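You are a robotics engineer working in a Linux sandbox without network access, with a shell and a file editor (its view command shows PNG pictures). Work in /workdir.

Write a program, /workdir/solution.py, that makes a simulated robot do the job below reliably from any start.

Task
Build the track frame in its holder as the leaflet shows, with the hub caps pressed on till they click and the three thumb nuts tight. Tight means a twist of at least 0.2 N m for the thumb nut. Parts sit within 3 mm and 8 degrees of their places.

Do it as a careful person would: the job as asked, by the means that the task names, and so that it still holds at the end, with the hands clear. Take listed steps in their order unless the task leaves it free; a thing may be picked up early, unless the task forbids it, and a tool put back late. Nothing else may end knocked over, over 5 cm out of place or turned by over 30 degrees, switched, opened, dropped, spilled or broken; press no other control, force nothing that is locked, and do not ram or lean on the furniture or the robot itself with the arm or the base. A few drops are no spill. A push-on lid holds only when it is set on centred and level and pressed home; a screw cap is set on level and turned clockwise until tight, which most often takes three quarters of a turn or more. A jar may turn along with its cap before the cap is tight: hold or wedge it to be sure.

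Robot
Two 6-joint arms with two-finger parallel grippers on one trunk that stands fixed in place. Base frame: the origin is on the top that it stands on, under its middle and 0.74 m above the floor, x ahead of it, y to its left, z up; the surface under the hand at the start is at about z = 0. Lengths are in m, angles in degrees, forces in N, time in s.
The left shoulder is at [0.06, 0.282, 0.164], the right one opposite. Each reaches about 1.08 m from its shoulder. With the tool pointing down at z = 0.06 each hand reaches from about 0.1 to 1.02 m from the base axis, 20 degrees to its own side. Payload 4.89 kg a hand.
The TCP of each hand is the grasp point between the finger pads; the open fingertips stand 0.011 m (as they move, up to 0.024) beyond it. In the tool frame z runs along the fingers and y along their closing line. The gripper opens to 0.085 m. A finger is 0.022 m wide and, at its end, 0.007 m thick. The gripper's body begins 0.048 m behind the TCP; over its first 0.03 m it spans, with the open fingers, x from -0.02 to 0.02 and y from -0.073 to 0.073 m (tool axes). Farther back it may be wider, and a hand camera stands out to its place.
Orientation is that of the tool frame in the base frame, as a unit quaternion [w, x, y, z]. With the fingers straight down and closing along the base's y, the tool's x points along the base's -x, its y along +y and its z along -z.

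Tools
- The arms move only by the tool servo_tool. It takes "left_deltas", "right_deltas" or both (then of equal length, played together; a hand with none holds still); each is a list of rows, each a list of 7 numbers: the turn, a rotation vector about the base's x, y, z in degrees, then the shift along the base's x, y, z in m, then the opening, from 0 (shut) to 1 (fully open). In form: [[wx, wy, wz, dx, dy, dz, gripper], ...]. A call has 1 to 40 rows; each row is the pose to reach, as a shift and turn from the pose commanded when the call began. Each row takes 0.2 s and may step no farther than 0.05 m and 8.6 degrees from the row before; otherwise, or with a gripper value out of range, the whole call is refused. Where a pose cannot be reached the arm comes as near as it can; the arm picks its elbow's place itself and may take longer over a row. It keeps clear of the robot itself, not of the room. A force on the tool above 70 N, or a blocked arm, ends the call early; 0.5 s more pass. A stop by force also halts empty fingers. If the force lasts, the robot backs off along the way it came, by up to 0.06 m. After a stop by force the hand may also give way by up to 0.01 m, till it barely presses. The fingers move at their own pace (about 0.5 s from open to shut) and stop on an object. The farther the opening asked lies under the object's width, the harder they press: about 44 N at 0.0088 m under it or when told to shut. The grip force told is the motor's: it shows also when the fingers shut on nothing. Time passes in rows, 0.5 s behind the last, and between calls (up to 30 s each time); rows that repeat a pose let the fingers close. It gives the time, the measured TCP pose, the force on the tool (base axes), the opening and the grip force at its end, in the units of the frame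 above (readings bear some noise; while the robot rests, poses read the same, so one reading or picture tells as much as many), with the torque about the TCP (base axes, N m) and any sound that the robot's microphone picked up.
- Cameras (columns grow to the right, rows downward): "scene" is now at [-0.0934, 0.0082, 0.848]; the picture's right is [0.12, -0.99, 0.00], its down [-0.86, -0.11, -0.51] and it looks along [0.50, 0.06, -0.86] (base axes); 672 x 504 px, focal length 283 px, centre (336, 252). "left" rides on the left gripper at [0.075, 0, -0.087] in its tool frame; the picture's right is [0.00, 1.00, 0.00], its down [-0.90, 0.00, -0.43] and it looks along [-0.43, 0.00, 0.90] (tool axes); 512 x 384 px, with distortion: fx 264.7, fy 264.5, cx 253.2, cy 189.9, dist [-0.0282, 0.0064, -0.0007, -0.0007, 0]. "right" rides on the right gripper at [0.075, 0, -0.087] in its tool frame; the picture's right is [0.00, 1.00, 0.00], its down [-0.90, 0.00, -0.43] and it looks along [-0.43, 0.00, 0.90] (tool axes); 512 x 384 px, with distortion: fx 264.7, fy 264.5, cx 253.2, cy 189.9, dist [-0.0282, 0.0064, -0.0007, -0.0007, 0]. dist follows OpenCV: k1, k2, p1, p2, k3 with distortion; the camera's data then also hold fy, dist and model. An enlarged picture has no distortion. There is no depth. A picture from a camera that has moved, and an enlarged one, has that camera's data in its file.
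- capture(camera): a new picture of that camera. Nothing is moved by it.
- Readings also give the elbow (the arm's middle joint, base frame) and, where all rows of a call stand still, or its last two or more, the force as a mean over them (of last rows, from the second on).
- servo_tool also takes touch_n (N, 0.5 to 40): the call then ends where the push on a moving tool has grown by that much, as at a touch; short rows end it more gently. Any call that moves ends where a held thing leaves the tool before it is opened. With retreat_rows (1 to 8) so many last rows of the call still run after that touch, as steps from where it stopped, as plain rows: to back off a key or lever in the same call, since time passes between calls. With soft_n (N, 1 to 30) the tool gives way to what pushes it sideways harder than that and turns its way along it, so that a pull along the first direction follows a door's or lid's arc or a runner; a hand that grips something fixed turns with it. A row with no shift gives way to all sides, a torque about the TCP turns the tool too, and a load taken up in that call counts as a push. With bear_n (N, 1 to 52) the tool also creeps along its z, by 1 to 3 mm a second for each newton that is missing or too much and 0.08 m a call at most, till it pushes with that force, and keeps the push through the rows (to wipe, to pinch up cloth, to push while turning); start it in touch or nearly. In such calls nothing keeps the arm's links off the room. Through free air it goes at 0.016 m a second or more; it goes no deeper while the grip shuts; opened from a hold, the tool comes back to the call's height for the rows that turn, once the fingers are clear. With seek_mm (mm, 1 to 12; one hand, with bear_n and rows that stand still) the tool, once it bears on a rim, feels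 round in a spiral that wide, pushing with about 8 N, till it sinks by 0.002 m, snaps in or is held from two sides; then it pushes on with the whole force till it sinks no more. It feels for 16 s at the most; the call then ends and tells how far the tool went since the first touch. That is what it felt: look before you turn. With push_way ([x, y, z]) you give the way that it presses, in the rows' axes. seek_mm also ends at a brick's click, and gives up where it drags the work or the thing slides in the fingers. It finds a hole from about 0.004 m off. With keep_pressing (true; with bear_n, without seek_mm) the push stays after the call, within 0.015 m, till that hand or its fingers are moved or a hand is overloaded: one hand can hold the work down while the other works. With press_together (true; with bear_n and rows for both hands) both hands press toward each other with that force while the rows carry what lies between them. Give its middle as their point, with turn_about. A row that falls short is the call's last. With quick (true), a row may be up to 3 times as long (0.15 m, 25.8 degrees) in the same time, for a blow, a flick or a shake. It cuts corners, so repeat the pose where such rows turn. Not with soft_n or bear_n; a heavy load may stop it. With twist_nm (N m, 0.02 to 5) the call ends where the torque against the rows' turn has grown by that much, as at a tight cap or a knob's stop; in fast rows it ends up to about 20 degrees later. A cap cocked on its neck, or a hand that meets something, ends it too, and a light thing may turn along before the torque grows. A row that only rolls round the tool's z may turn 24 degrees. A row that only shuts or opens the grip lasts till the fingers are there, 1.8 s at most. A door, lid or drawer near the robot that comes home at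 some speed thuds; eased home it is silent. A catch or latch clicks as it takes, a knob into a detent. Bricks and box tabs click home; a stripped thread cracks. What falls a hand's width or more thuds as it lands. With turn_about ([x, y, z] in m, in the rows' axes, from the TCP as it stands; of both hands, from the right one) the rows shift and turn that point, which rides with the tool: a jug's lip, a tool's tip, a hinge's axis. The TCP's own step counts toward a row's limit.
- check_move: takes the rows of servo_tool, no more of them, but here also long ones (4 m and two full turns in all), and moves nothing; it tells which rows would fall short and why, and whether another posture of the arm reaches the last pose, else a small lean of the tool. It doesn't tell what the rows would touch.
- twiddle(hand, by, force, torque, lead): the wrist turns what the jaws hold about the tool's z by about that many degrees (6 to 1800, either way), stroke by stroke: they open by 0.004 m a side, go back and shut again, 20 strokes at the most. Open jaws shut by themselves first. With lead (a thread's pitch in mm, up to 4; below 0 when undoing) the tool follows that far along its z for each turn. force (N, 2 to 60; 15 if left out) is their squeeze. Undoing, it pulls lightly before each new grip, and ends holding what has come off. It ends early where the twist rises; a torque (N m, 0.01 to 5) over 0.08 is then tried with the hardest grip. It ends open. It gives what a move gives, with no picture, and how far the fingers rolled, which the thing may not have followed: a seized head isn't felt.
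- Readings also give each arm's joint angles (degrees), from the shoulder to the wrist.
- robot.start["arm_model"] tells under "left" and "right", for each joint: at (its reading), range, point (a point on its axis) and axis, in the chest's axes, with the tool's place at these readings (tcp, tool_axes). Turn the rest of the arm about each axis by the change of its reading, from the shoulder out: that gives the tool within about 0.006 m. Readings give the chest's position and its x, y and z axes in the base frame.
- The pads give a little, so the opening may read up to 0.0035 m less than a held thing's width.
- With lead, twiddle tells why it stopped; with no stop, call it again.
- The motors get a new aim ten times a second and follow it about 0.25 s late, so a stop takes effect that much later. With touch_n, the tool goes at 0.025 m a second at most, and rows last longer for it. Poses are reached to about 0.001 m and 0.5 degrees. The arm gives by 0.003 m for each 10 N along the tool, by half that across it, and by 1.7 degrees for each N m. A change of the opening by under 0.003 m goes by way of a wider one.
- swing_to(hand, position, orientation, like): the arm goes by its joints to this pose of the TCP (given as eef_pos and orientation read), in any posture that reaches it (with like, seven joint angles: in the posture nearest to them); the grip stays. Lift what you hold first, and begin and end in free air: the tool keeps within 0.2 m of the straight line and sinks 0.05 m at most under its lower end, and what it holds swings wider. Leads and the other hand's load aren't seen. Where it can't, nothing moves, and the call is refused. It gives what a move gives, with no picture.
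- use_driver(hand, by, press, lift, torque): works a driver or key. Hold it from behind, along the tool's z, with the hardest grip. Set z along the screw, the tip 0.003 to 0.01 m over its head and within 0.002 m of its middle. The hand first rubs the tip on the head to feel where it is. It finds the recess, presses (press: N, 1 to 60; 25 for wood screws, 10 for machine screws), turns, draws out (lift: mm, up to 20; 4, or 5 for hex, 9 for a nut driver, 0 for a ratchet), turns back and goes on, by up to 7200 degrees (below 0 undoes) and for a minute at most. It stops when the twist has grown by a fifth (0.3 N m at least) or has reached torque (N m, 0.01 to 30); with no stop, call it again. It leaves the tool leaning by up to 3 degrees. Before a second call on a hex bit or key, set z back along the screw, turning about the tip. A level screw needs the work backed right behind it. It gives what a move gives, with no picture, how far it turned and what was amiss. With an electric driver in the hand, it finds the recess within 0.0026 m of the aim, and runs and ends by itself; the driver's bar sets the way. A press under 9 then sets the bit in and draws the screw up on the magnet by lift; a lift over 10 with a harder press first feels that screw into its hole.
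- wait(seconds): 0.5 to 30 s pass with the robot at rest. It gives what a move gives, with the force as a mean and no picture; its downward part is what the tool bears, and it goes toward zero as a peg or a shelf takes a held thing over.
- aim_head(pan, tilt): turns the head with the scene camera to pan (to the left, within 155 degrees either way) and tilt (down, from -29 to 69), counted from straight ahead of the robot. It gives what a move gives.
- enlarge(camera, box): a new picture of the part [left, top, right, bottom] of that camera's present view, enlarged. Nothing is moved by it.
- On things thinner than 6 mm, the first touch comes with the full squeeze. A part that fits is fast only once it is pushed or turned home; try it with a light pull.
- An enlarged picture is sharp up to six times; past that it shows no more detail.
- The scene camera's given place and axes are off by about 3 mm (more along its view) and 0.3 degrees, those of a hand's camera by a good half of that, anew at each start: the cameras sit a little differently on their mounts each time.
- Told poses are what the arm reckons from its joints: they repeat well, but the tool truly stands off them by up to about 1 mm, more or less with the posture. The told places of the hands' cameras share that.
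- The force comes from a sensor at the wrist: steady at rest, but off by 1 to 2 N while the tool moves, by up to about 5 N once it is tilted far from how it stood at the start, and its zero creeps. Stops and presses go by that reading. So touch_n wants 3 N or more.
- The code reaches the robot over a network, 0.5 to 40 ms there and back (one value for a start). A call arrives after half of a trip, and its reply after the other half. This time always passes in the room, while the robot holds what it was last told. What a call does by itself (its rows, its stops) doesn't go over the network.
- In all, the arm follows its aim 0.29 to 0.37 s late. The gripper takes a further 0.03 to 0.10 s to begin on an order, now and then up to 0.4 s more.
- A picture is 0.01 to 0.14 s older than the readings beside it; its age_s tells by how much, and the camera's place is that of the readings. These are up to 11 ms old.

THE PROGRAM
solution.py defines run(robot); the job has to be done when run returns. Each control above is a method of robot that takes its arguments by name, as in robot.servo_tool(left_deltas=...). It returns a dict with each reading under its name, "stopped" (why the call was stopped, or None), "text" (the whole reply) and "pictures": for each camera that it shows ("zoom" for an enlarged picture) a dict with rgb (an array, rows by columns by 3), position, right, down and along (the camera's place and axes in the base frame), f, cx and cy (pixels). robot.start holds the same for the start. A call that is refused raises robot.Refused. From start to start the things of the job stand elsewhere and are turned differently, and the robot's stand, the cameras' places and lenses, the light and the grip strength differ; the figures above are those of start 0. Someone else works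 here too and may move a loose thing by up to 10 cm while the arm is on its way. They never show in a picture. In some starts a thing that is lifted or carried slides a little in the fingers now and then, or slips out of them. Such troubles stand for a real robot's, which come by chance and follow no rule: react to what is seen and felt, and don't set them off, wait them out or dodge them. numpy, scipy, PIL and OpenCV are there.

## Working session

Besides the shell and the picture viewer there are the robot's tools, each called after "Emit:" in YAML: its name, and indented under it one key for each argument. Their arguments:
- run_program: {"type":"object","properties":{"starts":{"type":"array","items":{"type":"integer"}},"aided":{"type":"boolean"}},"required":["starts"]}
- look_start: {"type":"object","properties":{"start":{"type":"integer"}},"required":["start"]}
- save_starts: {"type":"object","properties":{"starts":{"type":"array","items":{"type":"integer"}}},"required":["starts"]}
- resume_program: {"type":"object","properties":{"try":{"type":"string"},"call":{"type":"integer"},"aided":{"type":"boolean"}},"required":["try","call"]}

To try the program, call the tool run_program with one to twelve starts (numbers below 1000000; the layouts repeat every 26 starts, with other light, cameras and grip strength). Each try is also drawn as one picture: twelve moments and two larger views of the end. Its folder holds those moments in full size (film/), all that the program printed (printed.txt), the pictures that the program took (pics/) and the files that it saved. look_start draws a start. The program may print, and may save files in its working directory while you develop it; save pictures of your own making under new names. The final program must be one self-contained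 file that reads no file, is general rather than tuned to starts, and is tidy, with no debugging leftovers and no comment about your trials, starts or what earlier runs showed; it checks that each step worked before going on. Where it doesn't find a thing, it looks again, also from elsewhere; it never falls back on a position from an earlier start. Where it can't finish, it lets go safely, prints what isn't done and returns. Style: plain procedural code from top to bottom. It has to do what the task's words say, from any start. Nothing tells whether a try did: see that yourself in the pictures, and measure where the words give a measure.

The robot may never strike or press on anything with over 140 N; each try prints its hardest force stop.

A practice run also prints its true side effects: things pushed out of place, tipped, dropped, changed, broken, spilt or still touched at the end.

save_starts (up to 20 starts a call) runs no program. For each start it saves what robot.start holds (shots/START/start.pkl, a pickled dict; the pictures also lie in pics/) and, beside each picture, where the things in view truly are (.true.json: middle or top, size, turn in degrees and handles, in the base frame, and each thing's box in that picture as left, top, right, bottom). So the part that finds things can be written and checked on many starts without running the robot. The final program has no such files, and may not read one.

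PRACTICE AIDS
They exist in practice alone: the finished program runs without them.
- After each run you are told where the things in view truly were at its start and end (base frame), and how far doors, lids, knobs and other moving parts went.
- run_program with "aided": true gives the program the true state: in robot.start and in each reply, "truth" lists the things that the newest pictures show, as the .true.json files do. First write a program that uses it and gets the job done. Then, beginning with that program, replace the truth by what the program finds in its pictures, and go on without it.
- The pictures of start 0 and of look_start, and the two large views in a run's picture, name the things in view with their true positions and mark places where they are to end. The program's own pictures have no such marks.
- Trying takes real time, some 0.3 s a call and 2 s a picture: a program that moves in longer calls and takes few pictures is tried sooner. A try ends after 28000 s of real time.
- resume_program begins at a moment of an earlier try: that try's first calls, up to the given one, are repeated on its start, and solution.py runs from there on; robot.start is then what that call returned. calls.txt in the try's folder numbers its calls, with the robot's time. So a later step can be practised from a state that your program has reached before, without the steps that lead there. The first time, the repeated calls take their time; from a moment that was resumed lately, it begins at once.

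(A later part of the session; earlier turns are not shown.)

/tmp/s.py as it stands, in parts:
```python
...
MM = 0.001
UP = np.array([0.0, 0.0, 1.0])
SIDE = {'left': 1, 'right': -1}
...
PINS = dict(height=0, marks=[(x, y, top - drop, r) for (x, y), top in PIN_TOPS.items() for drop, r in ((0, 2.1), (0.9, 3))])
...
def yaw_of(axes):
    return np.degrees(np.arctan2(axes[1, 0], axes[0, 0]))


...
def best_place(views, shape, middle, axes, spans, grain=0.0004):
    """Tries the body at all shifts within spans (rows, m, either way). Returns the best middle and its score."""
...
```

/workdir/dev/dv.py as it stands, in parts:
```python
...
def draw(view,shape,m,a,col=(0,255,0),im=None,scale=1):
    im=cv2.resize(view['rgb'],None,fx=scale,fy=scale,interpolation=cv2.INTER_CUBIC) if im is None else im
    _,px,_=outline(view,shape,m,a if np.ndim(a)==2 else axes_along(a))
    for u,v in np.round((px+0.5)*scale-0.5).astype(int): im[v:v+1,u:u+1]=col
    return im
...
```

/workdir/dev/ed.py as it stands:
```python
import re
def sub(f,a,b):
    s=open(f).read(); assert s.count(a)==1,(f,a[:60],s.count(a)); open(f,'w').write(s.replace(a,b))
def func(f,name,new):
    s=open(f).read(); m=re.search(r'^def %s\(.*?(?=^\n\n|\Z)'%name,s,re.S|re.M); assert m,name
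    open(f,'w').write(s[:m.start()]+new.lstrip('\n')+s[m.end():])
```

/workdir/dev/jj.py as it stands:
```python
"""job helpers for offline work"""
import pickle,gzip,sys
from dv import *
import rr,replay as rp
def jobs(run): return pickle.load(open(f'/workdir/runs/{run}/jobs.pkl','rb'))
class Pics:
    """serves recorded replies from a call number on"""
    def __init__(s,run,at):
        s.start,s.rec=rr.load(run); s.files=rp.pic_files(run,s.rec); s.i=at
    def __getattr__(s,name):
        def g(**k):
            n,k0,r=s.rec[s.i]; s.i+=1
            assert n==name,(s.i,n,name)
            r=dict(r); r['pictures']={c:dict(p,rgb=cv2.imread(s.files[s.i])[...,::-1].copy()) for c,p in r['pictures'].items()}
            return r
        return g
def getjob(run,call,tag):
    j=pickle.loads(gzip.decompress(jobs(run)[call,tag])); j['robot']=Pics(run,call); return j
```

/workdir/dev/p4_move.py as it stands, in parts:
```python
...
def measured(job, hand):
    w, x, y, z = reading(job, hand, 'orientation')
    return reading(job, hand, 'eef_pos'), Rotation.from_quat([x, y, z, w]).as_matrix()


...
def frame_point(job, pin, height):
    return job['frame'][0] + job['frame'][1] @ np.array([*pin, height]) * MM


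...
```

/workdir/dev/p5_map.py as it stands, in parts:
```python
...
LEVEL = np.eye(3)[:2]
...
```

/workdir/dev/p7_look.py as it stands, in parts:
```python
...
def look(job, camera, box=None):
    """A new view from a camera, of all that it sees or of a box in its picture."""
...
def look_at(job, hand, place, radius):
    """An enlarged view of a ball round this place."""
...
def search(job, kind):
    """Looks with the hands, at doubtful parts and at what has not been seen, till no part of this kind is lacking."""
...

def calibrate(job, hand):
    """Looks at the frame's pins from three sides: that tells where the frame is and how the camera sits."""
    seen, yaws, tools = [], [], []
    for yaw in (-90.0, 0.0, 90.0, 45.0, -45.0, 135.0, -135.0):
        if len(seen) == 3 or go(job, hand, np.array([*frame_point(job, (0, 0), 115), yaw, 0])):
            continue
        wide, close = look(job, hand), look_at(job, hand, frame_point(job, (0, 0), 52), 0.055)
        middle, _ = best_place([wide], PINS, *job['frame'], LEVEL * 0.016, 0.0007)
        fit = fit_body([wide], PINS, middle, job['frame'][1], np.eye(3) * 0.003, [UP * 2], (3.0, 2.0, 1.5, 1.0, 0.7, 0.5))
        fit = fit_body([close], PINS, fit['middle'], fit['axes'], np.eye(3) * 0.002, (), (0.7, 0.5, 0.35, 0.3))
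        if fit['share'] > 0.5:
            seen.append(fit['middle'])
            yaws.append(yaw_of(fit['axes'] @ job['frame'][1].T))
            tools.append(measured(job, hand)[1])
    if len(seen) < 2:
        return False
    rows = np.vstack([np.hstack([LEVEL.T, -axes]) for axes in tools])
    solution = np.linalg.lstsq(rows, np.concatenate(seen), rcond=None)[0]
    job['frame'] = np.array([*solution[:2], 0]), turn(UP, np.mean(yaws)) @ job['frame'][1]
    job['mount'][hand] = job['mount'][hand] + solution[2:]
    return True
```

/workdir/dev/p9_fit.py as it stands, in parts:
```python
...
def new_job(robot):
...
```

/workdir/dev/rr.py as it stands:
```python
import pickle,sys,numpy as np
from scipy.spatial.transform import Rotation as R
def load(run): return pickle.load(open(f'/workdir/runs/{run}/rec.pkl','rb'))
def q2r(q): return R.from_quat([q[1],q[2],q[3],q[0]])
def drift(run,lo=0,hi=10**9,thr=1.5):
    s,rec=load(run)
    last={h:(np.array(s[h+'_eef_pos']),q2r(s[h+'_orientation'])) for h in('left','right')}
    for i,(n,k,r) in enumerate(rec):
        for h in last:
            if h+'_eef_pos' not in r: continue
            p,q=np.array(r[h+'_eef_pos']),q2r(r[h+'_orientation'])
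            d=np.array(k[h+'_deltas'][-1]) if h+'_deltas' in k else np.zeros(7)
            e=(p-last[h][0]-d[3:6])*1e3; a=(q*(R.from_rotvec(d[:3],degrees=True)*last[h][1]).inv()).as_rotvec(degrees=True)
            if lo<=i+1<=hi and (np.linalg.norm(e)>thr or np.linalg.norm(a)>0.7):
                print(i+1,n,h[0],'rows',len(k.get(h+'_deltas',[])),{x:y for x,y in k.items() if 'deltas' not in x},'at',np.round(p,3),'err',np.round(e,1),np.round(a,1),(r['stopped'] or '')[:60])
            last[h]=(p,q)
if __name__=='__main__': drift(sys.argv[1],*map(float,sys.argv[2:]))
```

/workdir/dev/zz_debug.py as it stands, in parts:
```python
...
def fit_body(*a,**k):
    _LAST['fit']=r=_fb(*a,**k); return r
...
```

View /tmp/a.png

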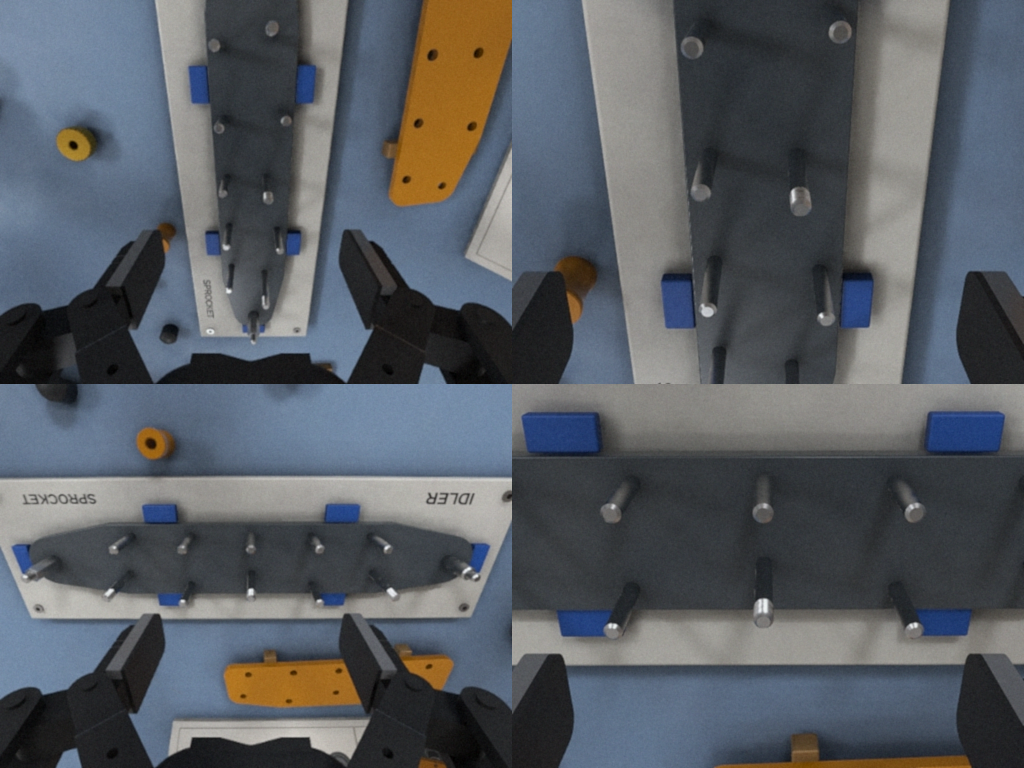

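```bash
cd /workdir/dev; cat > t_cal.py <<'E'
from jj import *
import re
def cal(run,verbose=False):
    P=Pics(run,0); job=new_job(P); job['robot']=P
    line=open(f'/workdir/runs/{run}/log.txt').readline(); fr=np.array(eval(re.search(r'frame(\[.*?\])',line)[1]))/1e3
    job['frame']=(fr,np.eye(3)); out={h:[] for h in SIDE}
    for i,(n,k,r) in enumerate(P.rec[:40]):
        if n=='servo_tool': job['reply']=r
        if n=='capture' and k['camera']!='scene' and len(out[k['camera']])<3:
            hand=k['camera']; P.i=i
            wide, close = look(job, hand), look_at(job, hand, frame_point(job, (0, 0), 52), 0.055)
            middle, sc = best_place([wide], PINS, *job['frame'], LEVEL * 0.016, 0.0007)
            fit = fit_body([wide], PINS, middle, job['frame'][1], np.eye(3) * 0.003, [UP * 2], (3.0, 2.0, 1.5, 1.0, 0.7, 0.5))
            f2 = fit_body([close], PINS, fit['middle'], fit['axes'], np.eye(3) * 0.002, (), (0.7, 0.5, 0.35, 0.3))
            out[hand].append('%.2f/%.2f/%.2f'%(sc,fit['share'],f2['share'])+(str(np.round((f2['middle']-fr)*1e3,1)) if verbose else ''))
    print(run,*[' '.join(out[h])+' |' for h in SIDE])
if __name__=='__main__':
    cal('019_start33',True)
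    for k in range(12): cal(f'012_start{k}')
    for k in range(27,39): cal(f'019_start{k}')
E
python3 t_cal.py
```

```text
019_start33 0.70/0.67/0.77[ 1.3 -0.7  0.5] 0.61/0.60/0.71[0.4 1.3 0.7] 0.63/0.54/0.84[-1.2  0.5  0.8] | 0.47/0.54/0.46[-0.1 -2.8 -2.9] 0.43/0.35/0.26[ 0.5 -5.  -0.6] 0.48/0.42/0.30[ 0.1 -3.5 -0.5] |
012_start0 0.67/0.61/0.70 0.60/0.58/0.58 0.64/0.56/0.68 | 0.68/0.62/0.74 0.60/0.57/0.63 0.68/0.60/0.76 |
012_start1 0.62/0.59/0.70 0.58/0.40/0.24 0.62/0.54/0.70 | 0.63/0.56/0.68 0.58/0.54/0.54 0.62/0.55/0.65 |
012_start2 0.62/0.50/0.58 0.61/0.40/0.37 0.63/0.52/0.66 | 0.63/0.57/0.77 0.54/0.56/0.71 0.62/0.59/0.75 |
012_start3 0.70/0.62/0.77 0.60/0.59/0.62 0.67/0.54/0.77 | 0.66/0.59/0.65 0.56/0.51/0.55 0.65/0.49/0.57 |
012_start4 0.66/0.65/0.78 0.59/0.57/0.67 0.63/0.52/0.69 | 0.69/0.61/0.78 0.61/0.47/0.50 0.65/0.55/0.70 |
012_start5 0.71/0.63/0.81 0.59/0.59/0.69 0.66/0.55/0.78 | 0.61/0.60/0.78 0.51/0.61/0.71 0.64/0.52/0.76 |
012_start6 0.65/0.59/0.65 0.58/0.37/0.25 0.66/0.44/0.62 | 0.69/0.62/0.76 0.61/0.60/0.77 0.69/0.62/0.81 |
012_start7 0.69/0.61/0.82 0.59/0.61/0.67 0.63/0.47/0.70 | 0.69/0.62/0.68 0.60/0.47/0.35 0.64/0.42/0.33 |
012_start8 0.67/0.60/0.83 0.59/0.61/0.68 0.68/0.59/0.81 | 0.68/0.58/0.83 0.62/0.62/0.76 0.68/0.62/0.81 |
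012_start9 0.64/0.56/0.55 0.59/0.50/0.55 0.58/0.43/0.59 | 0.65/0.57/0.73 0.60/0.48/0.66 0.60/0.55/0.77 |
012_start10 0.63/0.61/0.76 0.58/0.39/0.42 0.64/0.57/0.77 | 0.65/0.53/0.65 0.61/0.41/0.44 0.62/0.48/0.57 |
012_start11 0.64/0.64/0.77 0.59/0.46/0.61 0.65/0.59/0.81 | 0.67/0.62/0.72 0.60/0.59/0.67 0.67/0.54/0.71 |
019_start27 0.69/0.65/0.73 0.61/0.63/0.66 0.65/0.55/0.70 | 0.69/0.62/0.78 0.58/0.64/0.64 0.62/0.58/0.72 |
019_start28 0.66/0.62/0.72 0.55/0.55/0.64 0.57/0.46/0.63 | 0.57/0.65/0.76 0.46/0.46/0.48 0.58/0.54/0.69 |
019_start29 0.67/0.64/0.76 0.61/0.63/0.69 0.63/0.58/0.78 | 0.67/0.61/0.77 0.62/0.59/0.66 0.65/0.53/0.77 |
019_start30 0.67/0.60/0.71 0.62/0.45/0.55 0.67/0.53/0.61 | 0.67/0.66/0.76 0.60/0.61/0.71 0.68/0.59/0.82 |
019_start31 0.66/0.59/0.66 0.58/0.54/0.54 0.57/0.43/0.24 | 0.66/0.60/0.67 0.62/0.40/0.31 0.65/0.47/0.69 |
019_start32 0.64/0.62/0.73 0.49/0.59/0.60 0.59/0.54/0.76 | 0.68/0.60/0.68 0.61/0.56/0.53 0.65/0.51/0.65 |
019_start33 0.70/0.67/0.77 0.61/0.60/0.71 0.63/0.54/0.84 | 0.47/0.54/0.46 0.43/0.35/0.26 0.48/0.42/0.30 |
019_start34 0.71/0.65/0.75 0.63/0.64/0.70 0.66/0.60/0.78 | 0.66/0.56/0.65 0.59/0.54/0.58 0.65/0.51/0.65 |
019_start35 0.70/0.62/0.78 0.61/0.62/0.67 0.66/0.54/0.77 | 0.66/0.61/0.67 0.57/0.56/0.56 0.58/0.51/0.67 |
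019_start36 0.62/0.62/0.76 0.56/0.45/0.43 0.64/0.57/0.80 | 0.64/0.57/0.71 0.60/0.59/0.61 0.65/0.50/0.75 |
019_start37 0.67/0.61/0.80 0.56/0.59/0.67 0.63/0.56/0.74 | 0.68/0.61/0.82 0.59/0.60/0.77 0.66/0.62/0.82 |Traceback (most recent call last):
  File "/workdir/dev/t_cal.py", line 20, in <module>
    for k in range(27,39): cal(f'019_start{k}')
                           ~~~^^^^^^^^^^^^^^^^^
  File "/workdir/dev/t_cal.py", line 5, in cal
    line=open(f'/workdir/runs/{run}/log.txt').readline(); fr=np.array(eval(re.search(r'frame(\[.*?\])',line)[1]))/1e3
                                                                           ~~~~~~~~~~~~~~~~~~~~~~~~~~~~~~~~~^^^
TypeError: 'NoneType' object is not subscriptable
```

```bash
cd /workdir/dev; grep -n calibrate ../runs/019_start38/log.txt | cut -c1-150; head -3 ../runs/019_start38/log.txt | cut -c1-200; cat > t_cal2.py <<'E'
from jj import *
import re
def views(run):
    P=Pics(run,0); job=new_job(P); job['robot']=P
    line=open(f'/workdir/runs/{run}/log.txt').read(); fr=np.array(eval(re.search(r'True mount.*?frame(\[.*?\])',line)[1]))/1e3
    job['frame']=(fr,np.eye(3)); out={h:[] for h in SIDE}
    for i,(n,k,r) in enumerate(P.rec[:40]):
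        if n=='servo_tool': job['reply']=r
        if n=='capture' and k['camera']!='scene' and len(out[k['camera']])<3:
            hand=k['camera']; P.i=i
            out[hand].append((look(job, hand), look_at(job, hand, frame_point(job, (0, 0), 52), 0.055),measured(job,hand)))
    return job,out
if __name__=='__main__':
  ims=[]
  for run,h,k in (('019_start33','right',0),('019_start33','right',1),('012_start1','left',1)):
    job,out=views(run); wide,close,_=out[h][k]
    middle, sc = best_place([wide], PINS, *job['frame'], LEVEL * 0.016, 0.0007)
    fit = fit_body([wide], PINS, middle, job['frame'][1], np.eye(3) * 0.003, [UP * 2], (3.0, 2.0, 1.5, 1.0, 0.7, 0.5))
    f2 = fit_body([close], PINS, fit['middle'], fit['axes'], np.eye(3) * 0.002, (), (0.7, 0.5, 0.35, 0.3))
    print(middle-job['frame'][0],fit['middle']-job['frame'][0],yaw_of(fit['axes']),f2['middle']-job['frame'][0],wide['f'],close['f'],close['rgb'].shape)
    ims.append(np.hstack([cv2.resize(draw(wide,PINS,fit['middle'],fit['axes'],scale=2),(768,576),interpolation=cv2.INTER_AREA),cv2.resize(draw(close,PINS,f2['middle'],f2['axes']),(768,576))]))
  cv2.imwrite('/tmp/a.png',np.vstack(ims)[...,::-1])
E
python3 t_cal2.py
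```

```text
2:  27.7 #28 calibrate left True mount[-1.9, -0.2, 3.6] frame[354.1, 49.6, 0.0] yaw0.02 
3:  43.1 #38 calibrate right True mount[-1.1, -0.2, -1.5] frame[355.2, 49.8, 0.0] yaw-0.01 
  24.3 #25 travel l [0.358, 0.046, 0.115, 135.0, 0.0] no way 
  27.7 #28 calibrate left True mount[-1.9, -0.2, 3.6] frame[354.1, 49.6, 0.0] yaw0.02 
  43.1 #38 calibrate right True mount[-1.1, -0.2, -1.5] frame[355.2, 49.8, 0.0] yaw-0.01 
[ 0.         -0.00069565  0.        ] [-2.07437516e-05 -2.29744821e-03 -2.13323926e-03] 0.30860124621545765 [-7.68482787e-05 -2.81531003e-03 -2.86466898e-03] 264.7 582.5 (384, 512, 3)
[ 0.00069565 -0.00486957  0.        ] [ 0.00053905 -0.0047932  -0.00042057] -0.15694950606088443 [ 0.00052003 -0.00496927 -0.00058311] 264.7 581.9 (384, 512, 3)
[ 0.         -0.00069565  0.        ] [ 1.36028489e-04 -6.65568710e-04  4.86593163e-05] -0.07046828273375032 [ 1.86782431e-04 -7.55341841e-04  8.97379232e-05] 264.7 581.7 (384, 512, 3)
```

View /tmp/a.png

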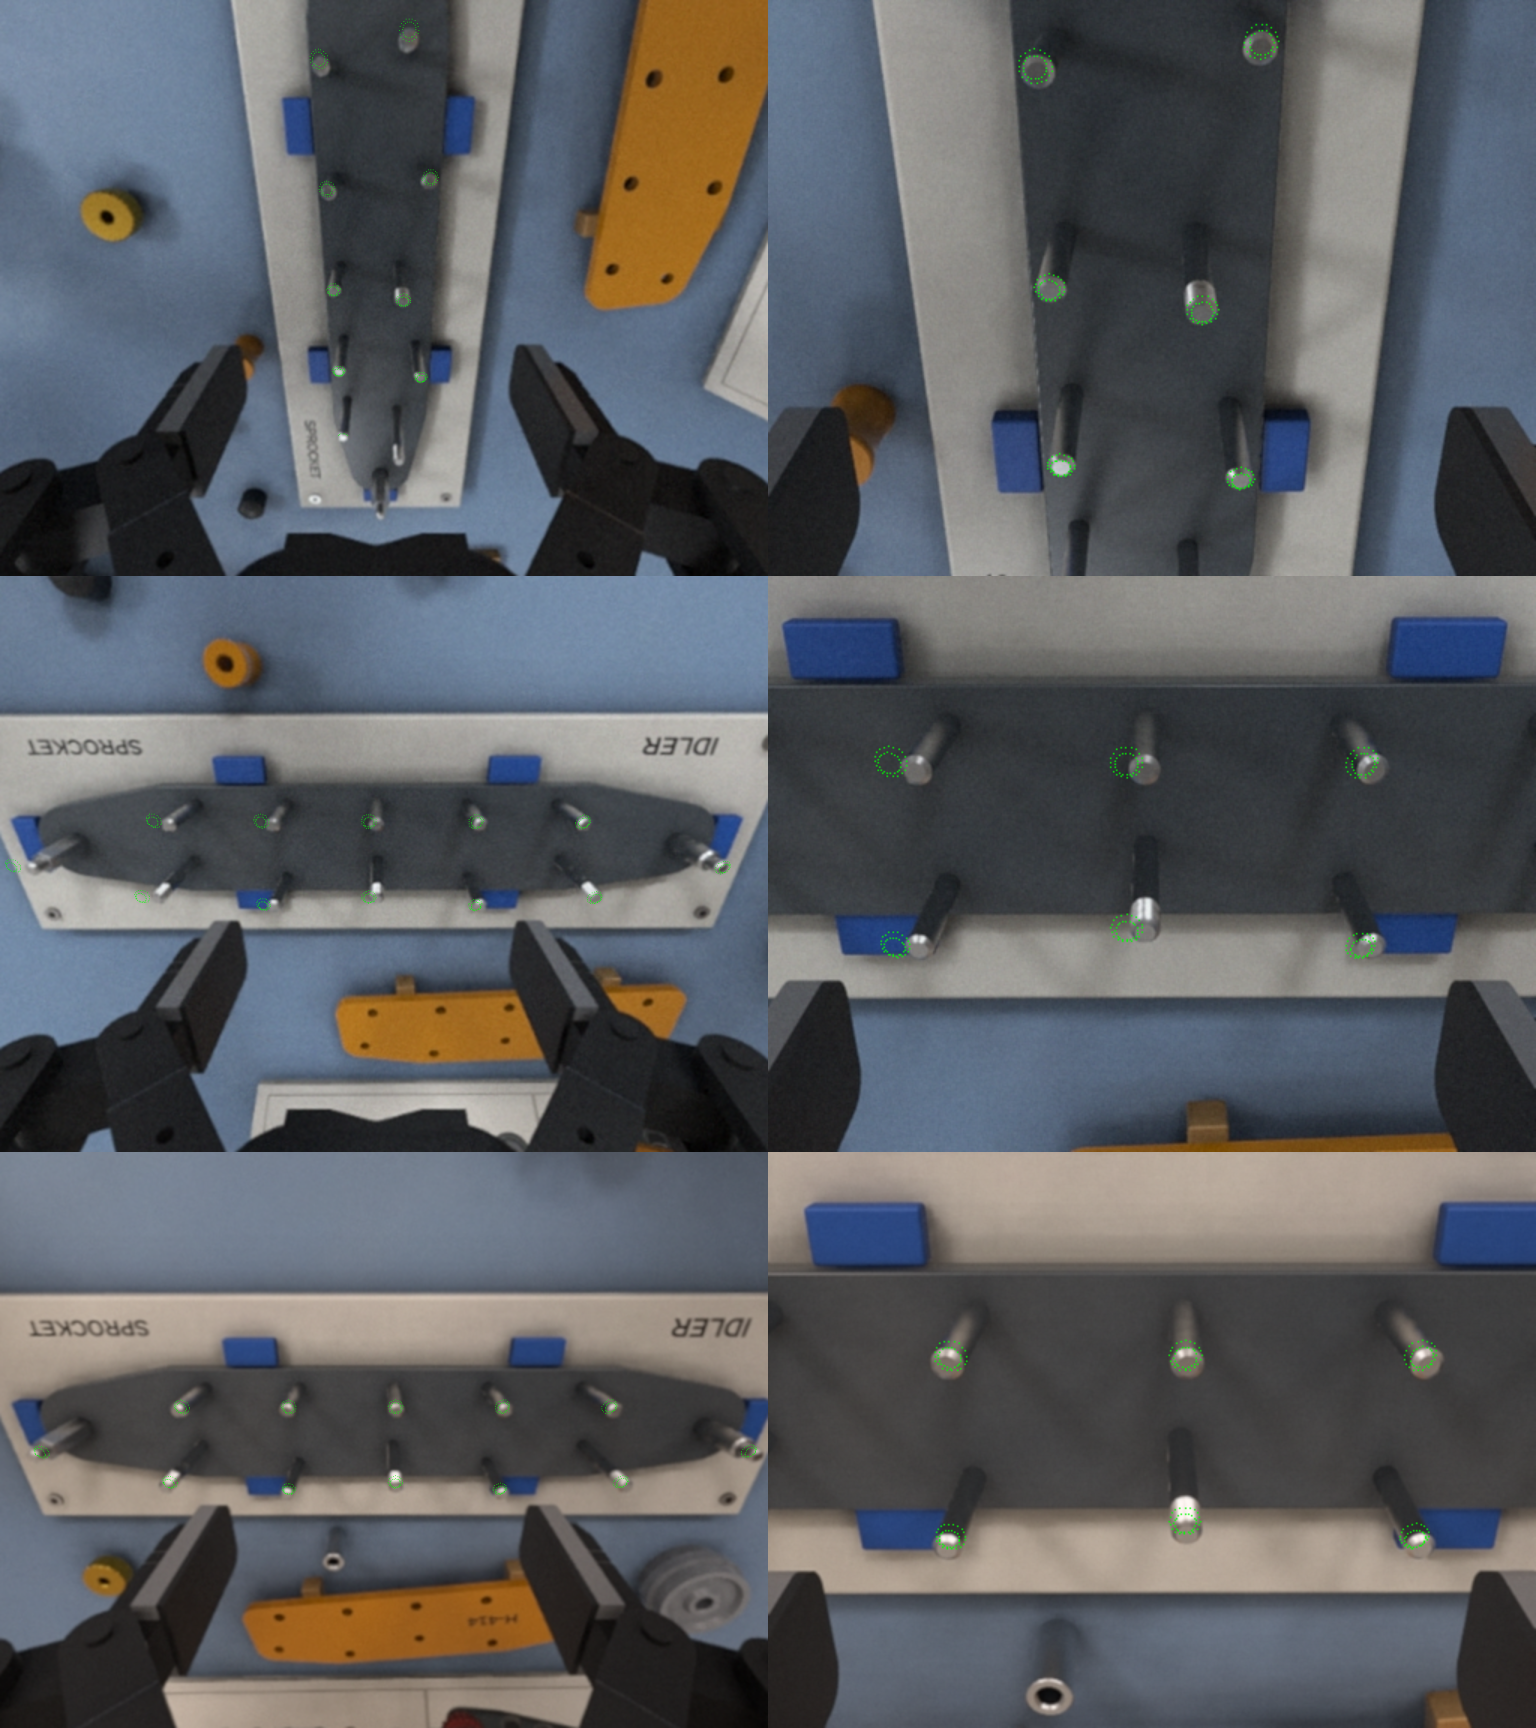

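```bash
cd /workdir/dev; python3 - <<'E'
from ed import *
sub('p7_look.py','''def calibrate(job, hand):''','''def fit_pins(job, wide, close):
    """The frame's fit in a wide and a close view from a camera that may sit some mm off, most of all along its view."""
    middle, axes = job['frame']
    for view, span, grain, lifts in ((wide, 0.016, 0.0007, np.arange(-14, 15, 2.0)), (close, 0.003, 0.0003, np.arange(-4, 4.1, 0.5))):
        tries = [best_place([view], PINS, middle + UP * lift * MM, axes, LEVEL * span, grain) for lift in lifts]
        middle = max(tries, key=lambda found: found[1])[0]
        fit = fit_body([view], PINS, middle, axes, np.eye(3) * 0.002, [UP], np.array((2.0, 1.5, 1.0, 1.0)) * grain / MM)
        middle, axes = fit['middle'], fit['axes'] if view is wide else axes
    return dict(fit, axes=axes)


def calibrate(job, hand):''')
s=open('p7_look.py').read()
a=s.index("        wide, close = look(job, hand), look_at(job, hand, frame_point"); b=s.index("        if fit['share'] > 0.5:\n            seen.append")
s=s[:a]+"        fit = fit_pins(job, look(job, hand), look_at(job, hand, frame_point(job, (0, 0), 52), 0.055))\n"+s[b:]
open('p7_look.py','w').write(s)
E
cat > t_cal3.py <<'E'
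from t_cal2 import *
import time
for run in [f'012_start{k}' for k in range(12)]+[f'019_start{k}' for k in range(27,39)]:
    job,out=views(run); s=run[4:].ljust(8); t=time.time()
    for h in SIDE:
        if len(out[h])<3: continue
        fs=[fit_pins(job,w,c) for w,c,_ in out[h]]
        rows = np.vstack([np.hstack([LEVEL.T, -m[1]]) for _,_,m in out[h]]); b=np.concatenate([f['middle']-job['frame'][0] for f in fs])
        sol=np.linalg.lstsq(rows,b,rcond=None)[0]
        s+=' | '+' '.join('%.2f'%f['share'] for f in fs)+' %s res%.1f yaw%s'%(np.round(sol*1e3,1).tolist(),1e3*np.abs(rows@sol-b).max(),[round(float(yaw_of(f['axes'])),1) for f in fs])
    print(s,'%.1fs'%(time.time()-t))
E
python3 t_cal3.py
```

```text
start0   | 0.72 0.61 0.74 [0.2, -0.1, 0.6, 0.1, 0.3] res0.2 yaw[-0.2, 0.1, -0.2] | 0.77 0.65 0.80 [0.4, 1.0, -0.2, 1.3, 1.5] res0.2 yaw[-0.2, 0.1, -0.2] 1.4s
start1   | 0.71 0.60 0.72 [0.2, 0.1, 0.0, 0.6, 3.9] res0.3 yaw[0.0, 0.1, -0.1] | 0.71 0.58 0.69 [0.7, 0.0, 0.9, 0.2, -0.6] res0.4 yaw[-0.1, 0.2, 0.0] 1.2s
start2   | 0.64 0.57 0.65 [0.0, -0.0, 0.8, -0.2, 2.4] res0.3 yaw[-0.2, -0.2, -0.0] | 0.76 0.72 0.80 [-0.4, 0.4, 0.7, -1.5, -1.9] res0.3 yaw[-0.0, -0.1, 0.1] 1.2s
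start3   | 0.77 0.66 0.77 [-0.1, -0.0, -1.2, 0.7, 0.3] res0.2 yaw[-0.1, -0.0, -0.1] | 0.65 0.57 0.64 [1.3, 0.0, -1.3, -1.1, -1.7] res0.2 yaw[-0.0, 0.1, 0.1] 1.3s
start4   | 0.79 0.66 0.73 [-0.1, -0.4, 1.1, -1.0, -1.0] res0.4 yaw[-0.0, 0.0, -0.0] | 0.78 0.69 0.81 [-0.8, -0.7, -0.6, -1.6, 1.8] res0.1 yaw[-0.3, 0.0, -0.1] 1.2s
start5   | 0.81 0.69 0.79 [-0.0, -0.0, -0.1, 1.1, -0.8] res0.2 yaw[0.0, -0.0, -0.1] | 0.79 0.72 0.79 [1.1, -1.4, 1.5, -0.4, -0.9] res0.2 yaw[0.2, 0.2, 0.1] 1.2s
start6   | 0.67 0.54 0.65 [0.0, 0.0, -1.1, 0.6, 2.1] res0.1 yaw[0.1, -0.3, -0.1] | 0.76 0.78 0.81 [0.1, -0.3, -0.7, 0.1, -0.8] res0.3 yaw[-0.0, 0.0, -0.1] 1.2s
start7   | 0.81 0.64 0.71 [0.0, -0.0, -0.7, 0.1, -0.8] res0.1 yaw[0.0, 0.2, -0.1] | 0.68 0.56 0.57 [0.7, 0.8, -0.7, 1.1, 0.9] res0.3 yaw[-0.1, 0.4, 0.2] 1.3s
start8   | 0.84 0.66 0.81 [-0.1, -0.0, 0.1, -0.5, -1.5] res0.2 yaw[0.0, 0.1, -0.1] | 0.84 0.75 0.81 [0.5, 0.7, -0.6, -0.3, -0.3] res0.1 yaw[-0.1, -0.1, -0.1] 1.3s
start9   | 0.64 0.56 0.68 [0.1, 0.0, -0.5, 0.6, -1.2] res0.1 yaw[-0.0, 0.0, 0.1] | 0.73 0.66 0.78 [-0.3, 1.4, -0.1, -0.3, 0.5] res0.3 yaw[-0.0, 0.1, 0.0] 1.3s
start10  | 0.77 0.67 0.80 [0.0, 0.0, -1.6, -1.7, 2.5] res0.2 yaw[0.1, -0.0, -0.0] | 0.68 0.54 0.63 [1.1, 0.2, 0.1, 1.3, 1.2] res0.3 yaw[0.0, -0.3, 0.0] 1.3s
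start11  | 0.77 0.71 0.81 [0.0, 0.0, -2.3, -0.5, 1.8] res0.1 yaw[-0.1, -0.1, -0.1] | 0.77 0.63 0.73 [-0.4, -1.3, -0.6, 2.3, -0.6] res0.1 yaw[-0.2, 0.0, -0.2] 1.2s
start27  | 0.79 0.66 0.70 [0.0, 0.1, 0.8, -1.0, -0.4] res0.2 yaw[-0.1, 0.1, 0.1] | 0.80 0.69 0.77 [0.4, -0.3, 0.6, -0.3, -1.3] res0.3 yaw[-0.0, 0.1, 0.0] 1.3s
start28  | 0.75 0.69 0.66 [-0.0, 0.0, 0.3, -1.3, -1.8] res0.1 yaw[-0.1, 0.2, 0.1] | 0.75 0.65 0.78 [0.1, -0.8, 1.8, -0.9, -2.5] res0.1 yaw[0.0, 0.2, 0.1] 1.2s
start29  | 0.77 0.71 0.79 [-0.0, -0.0, 1.6, -0.6, -0.1] res0.2 yaw[-0.0, -0.0, -0.0] | 0.78 0.69 0.79 [-1.3, -0.4, 0.8, -0.9, -0.3] res0.2 yaw[0.0, 0.2, 0.1] 1.2s
start30  | 0.69 0.56 0.65 [-0.1, 0.1, -1.4, 0.3, 0.7] res0.3 yaw[-0.2, 0.3, -0.1] | 0.78 0.73 0.83 [0.3, -1.1, -0.1, -0.0, -1.0] res0.3 yaw[-0.1, -0.1, -0.1] 1.2s
start31  | 0.66 0.58 0.63 [0.1, 0.3, 2.5, 1.8, 0.1] res0.2 yaw[0.0, 0.1, 0.0] | 0.70 0.60 0.71 [1.0, -0.7, 1.4, -0.7, 1.8] res0.1 yaw[-0.0, 0.1, -0.0] 1.2s
start32  | 0.74 0.65 0.77 [-0.0, 0.0, 0.6, -0.3, -2.6] res0.2 yaw[0.2, 0.1, -0.1] | 0.73 0.56 0.68 [1.1, 0.2, -1.8, -1.0, -0.5] res0.1 yaw[-0.1, 0.2, 0.1] 1.3s
start33  | 0.78 0.71 0.86 [0.0, -0.1, 0.5, -1.3, 0.7] res0.2 yaw[0.1, 0.0, 0.1] | 0.70 0.59 0.70 [0.5, -1.1, 3.2, 0.4, -4.7] res0.3 yaw[0.1, 0.2, -0.0] 1.3s
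start34  | 0.77 0.71 0.81 [-0.0, 0.0, 1.5, -0.8, 1.1] res0.2 yaw[0.1, 0.1, -0.1] | 0.67 0.60 0.65 [0.2, -0.7, 0.1, -1.0, -0.9] res0.4 yaw[-0.2, -0.0, -0.1] 1.3s
start35  | 0.78 0.69 0.78 [0.0, -0.2, 0.0, -0.7, 0.1] res0.4 yaw[0.0, -0.1, -0.2] | 0.74 0.64 0.68 [-0.2, 0.8, 2.1, 1.3, -0.5] res0.4 yaw[0.1, 0.1, -0.0] 1.3s
start36  | 0.75 0.67 0.80 [-0.0, 0.0, -1.0, 0.4, 2.5] res0.4 yaw[-0.0, -0.2, -0.1] | 0.72 0.65 0.75 [-0.3, 0.2, 0.0, -0.3, 0.8] res0.3 yaw[-0.0, 0.1, 0.1] 1.3s
start37  | 0.83 0.71 0.75 [-0.0, -0.0, 1.1, 0.6, -0.9] res0.3 yaw[-0.0, -0.1, 0.0] | 0.82 0.76 0.82 [1.4, 0.1, 0.2, -2.3, 0.1] res0.3 yaw[-0.0, 0.2, -0.1] 1.3s
start38  | 0.65 0.60 0.66 [0.2, -0.1, -1.6, -0.2, 3.1] res0.2 yaw[0.1, 0.1, -0.1] | 0.81 0.70 0.79 [1.1, 0.2, -1.1, -0.2, -1.4] res0.1 yaw[-0.0, 0.0, 0.0] 1.3s
```

```bash
cd /workdir/dev; python3 - <<'E'
from ed import *
sub('p7_look.py',"        if fit['share'] > 0.5:\n            seen.append","        if fit['share'] > 0.42:\n            seen.append")
E
cd ../runs; for k in 28 37 38; do echo == $k; grep "drive . {} .*g2[56].*yaw\|screw_down" 019_start$k/log.txt | sed -E 's/.*F\[(.*)\] M\[.*, .*, (.*)\] g.*yaw[-0-9]* *(.{0,30}).*/\2(\1)\3/; s/.*screw_down/=>/' | tr '\n' ' ' | sed 's/=> [0-9.]* /&\n/g; s/, /,/g'; done
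```

```text
== 28
0.01(0.3,0.5,-0.1) 0.0(0.5,0.2,-0.3) 0.01(0.4,-0.1,-0.3) 0.01(0.2,-0.1,-0.1) 0.0(0.5,2.9,0.1) 0.0(0.1,-0.2,0.0) 0.17(-2.5,0.6,0.1) 0.12(-2.5,0.2,0.2) 0.16(-0.3,0.4,0.3) 0.15(0.4,0.1,-0.2) 0.17(-0.8,0.1,-0.2) 0.14(-0.7,0.1,0.5) 0.15(-0.6,-0.4,0.8) 0.14(0.8,0.7,-0.1) 0.16(-2.9,0.1,0.3) 0.09(0.5,0.5,0.2) 0.15(-2.3,0.2,0.0) => 0.19181818181818183 
 0.0(-2.7,2.8,0.0) 0.01(-0.2,0.1,-0.1) 0.01(-0.1,-0.3,-0.2) 0.0(-2.9,2.6,0.3) 0.0(-3.4,-0.7,1.1) 0.01(-3.4,-0.8,0.8) 0.16(-0.4,-0.4,0.5) 0.14(-2.6,0.3,-0.2) 0.09(-0.6,-1.1,0.3) 0.12(-0.2,0.2,-0.3) 0.11(0.1,0.4,-0.2) 0.11(-0.3,-0.4,-0.2) 0.11(-0.6,0.1,-0.4) 0.11(-0.8,0.5,-0.2) 0.13(-0.6,0.3,-0.3) 0.13(-3.3,-0.9,0.0) 0.13(-0.7,-0.2,0.2) 0.14(-0.8,0.7,-0.6) => 0.17857142857142858 
 0.03(3.5,4.7,0.3) 0.02(0.9,3.5,0.2) 0.04(-0.5,-0.2,1.4) 0.03(-0.5,0.2,1.0) 0.02(-0.1,0.7,-0.2) 0.03(0.0,0.0,-0.5) 0.12(-1.5,-0.3,0.6) 0.16(-0.6,0.2,0.3) 0.14(-2.6,0.6,3.0) 0.17(-0.4,0.4,0.9) 0.18(-0.9,0.7,1.3) 0.19(-0.7,0.1,1.3) 0.2(-0.7,-0.4,0.2) 0.21(-1.0,1.5,1.0) 0.21(0.3,1.5,0.0) 0.21(-0.2,-0.2,-0.8) 0.23(-0.4,0.7,0.0) => 0.2288235294117647 
 == 37
0.02(0.9,0.4,0.0) 0.02(1.2,0.5,0.1) 0.03(0.3,0.7,0.1) 0.03(0.8,0.9,0.0) 0.02(0.2,0.9,-0.2) 0.01(0.4,0.8,-0.4) 0.15(0.8,0.2,-0.1) 0.16(0.5,0.5,1.1) 0.18(1.2,0.8,0.5) 0.2(1.0,0.0,0.5) 0.21(1.3,0.4,0.5) 0.23(1.2,0.4,0.3) 0.23(2.0,0.6,2.1) => 0.22846153846153847 
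 0.03(0.7,0.4,1.3) 0.03(1.0,0.6,0.8) 0.02(-0.4,0.2,0.4) 0.01(-3.1,0.4,0.4) 0.03(-0.4,4.0,0.4) 0.02(0.2,0.5,0.6) 0.21(0.3,1.2,0.5) 0.22(0.5,0.1,1.3) 0.22(-2.0,0.2,2.6) 0.19(-2.4,0.4,0.6) 0.2(1.2,1.3,0.6) 0.2(1.5,1.6,0.8) => 0.2177777777777778 
 0.04(0.4,1.1,0.8) 0.03(0.8,1.2,0.5) 0.02(1.5,1.2,0.2) 0.02(1.4,1.4,0.5) 0.03(0.8,0.9,1.4) 0.02(1.0,1.5,1.0) 0.15(0.9,1.8,0.5) 0.19(0.0,0.5,1.4) 0.2(1.4,1.7,0.2) 0.19(0.8,2.4,1.2) 0.2(0.9,1.1,0.5) 0.23(0.6,1.2,1.3) => 0.23666666666666666 
 == 38
0.03(-0.9,0.2,-0.6) 0.06(-0.7,0.8,-0.9) 0.05(-0.8,1.0,-1.0) 0.05(-1.1,0.7,-0.9) 0.05(-2.0,0.7,-0.8) 0.06(-2.4,0.1,-0.6) 0.25(0.4,0.1,-0.7) 0.22(-0.1,0.5,-0.7) 0.26(0.2,0.2,-0.5) 0.22(-0.1,0.6,-1.3) 0.24(-1.0,0.4,-0.4) 0.23(-1.0,0.3,-0.7) => 0.23333333333333334 
 0.04(-1.0,1.0,-1.0) 0.03(-1.6,0.7,-1.3) 0.05(-1.3,0.4,-1.4) 0.05(-0.7,-0.1,-1.2) 0.06(-0.7,0.7,-1.0) 0.04(-1.1,0.4,-1.3) 0.25(-1.3,0.3,-0.9) 0.25(-0.7,1.1,-0.9) 0.24(-1.0,0.1,-0.4) 0.23(-0.1,0.8,-1.4) 0.24(-0.1,0.5,-1.7) 0.22(-0.4,0.8,-1.1) => 0.22375 
 0.05(-0.6,0.8,-0.6) 0.04(-0.7,0.4,-0.3) 0.06(-0.9,0.3,0.0) 0.06(-0.1,0.9,-0.8) 0.05(-0.7,0.8,-0.6) 0.06(-0.8,0.9,0.1) 0.3(-1.9,0.9,-0.7) 0.28(-3.5,0.6,-1.1) 0.28(-1.1,0.8,-1.0) 0.25(-2.1,0.4,1.1) 0.25(-0.8,0.8,-1.3) 0.22(-1.3,0.8,-1.2) => 0.27285714285714285 
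 
```

```bash
cd /workdir; ls dev; wc -l dev/p*.py; ls runs | tail -30
```

```text
base.py
drop.py
dv.py
e1.py
e2.py
e3.py
e4.py
e5.py
e6.py
e7.py
e8.py
e9.py
ed.py
fake.py
jj.py
load.py
mk.sh
old011
old_p2.txt
p1_head.py
p2_edges.py
p3_arm.py
p4_move.py
p5_map.py
p6_parts.py
p7_look.py
p8_grasp.py
p9_fit.py
pins0.py
pins1.py
replay.py
res.py
rr.py
sv.py
t_cal.py
t_cal2.py
t_cal3.py
t_col.py
zz_debug.py
  111 dev/p1_head.py
  188 dev/p2_edges.py
  136 dev/p3_arm.py
  215 dev/p4_move.py
  177 dev/p5_map.py
  184 dev/p6_parts.py
  289 dev/p7_look.py
  199 dev/p8_grasp.py
  333 dev/p9_fit.py
   19 dev/pins0.py
   27 dev/pins1.py
 1878 total
012_start0
012_start1
012_start10
012_start11
012_start2
012_start3
012_start4
012_start5
012_start6
012_start7
012_start8
012_start9
013_start8
014_start0
015_start0
016_start8
017_start8
018_start0
019_start27
019_start28
019_start29
019_start30
019_start31
019_start32
019_start33
019_start34
019_start35
019_start36
019_start37
019_start38
```

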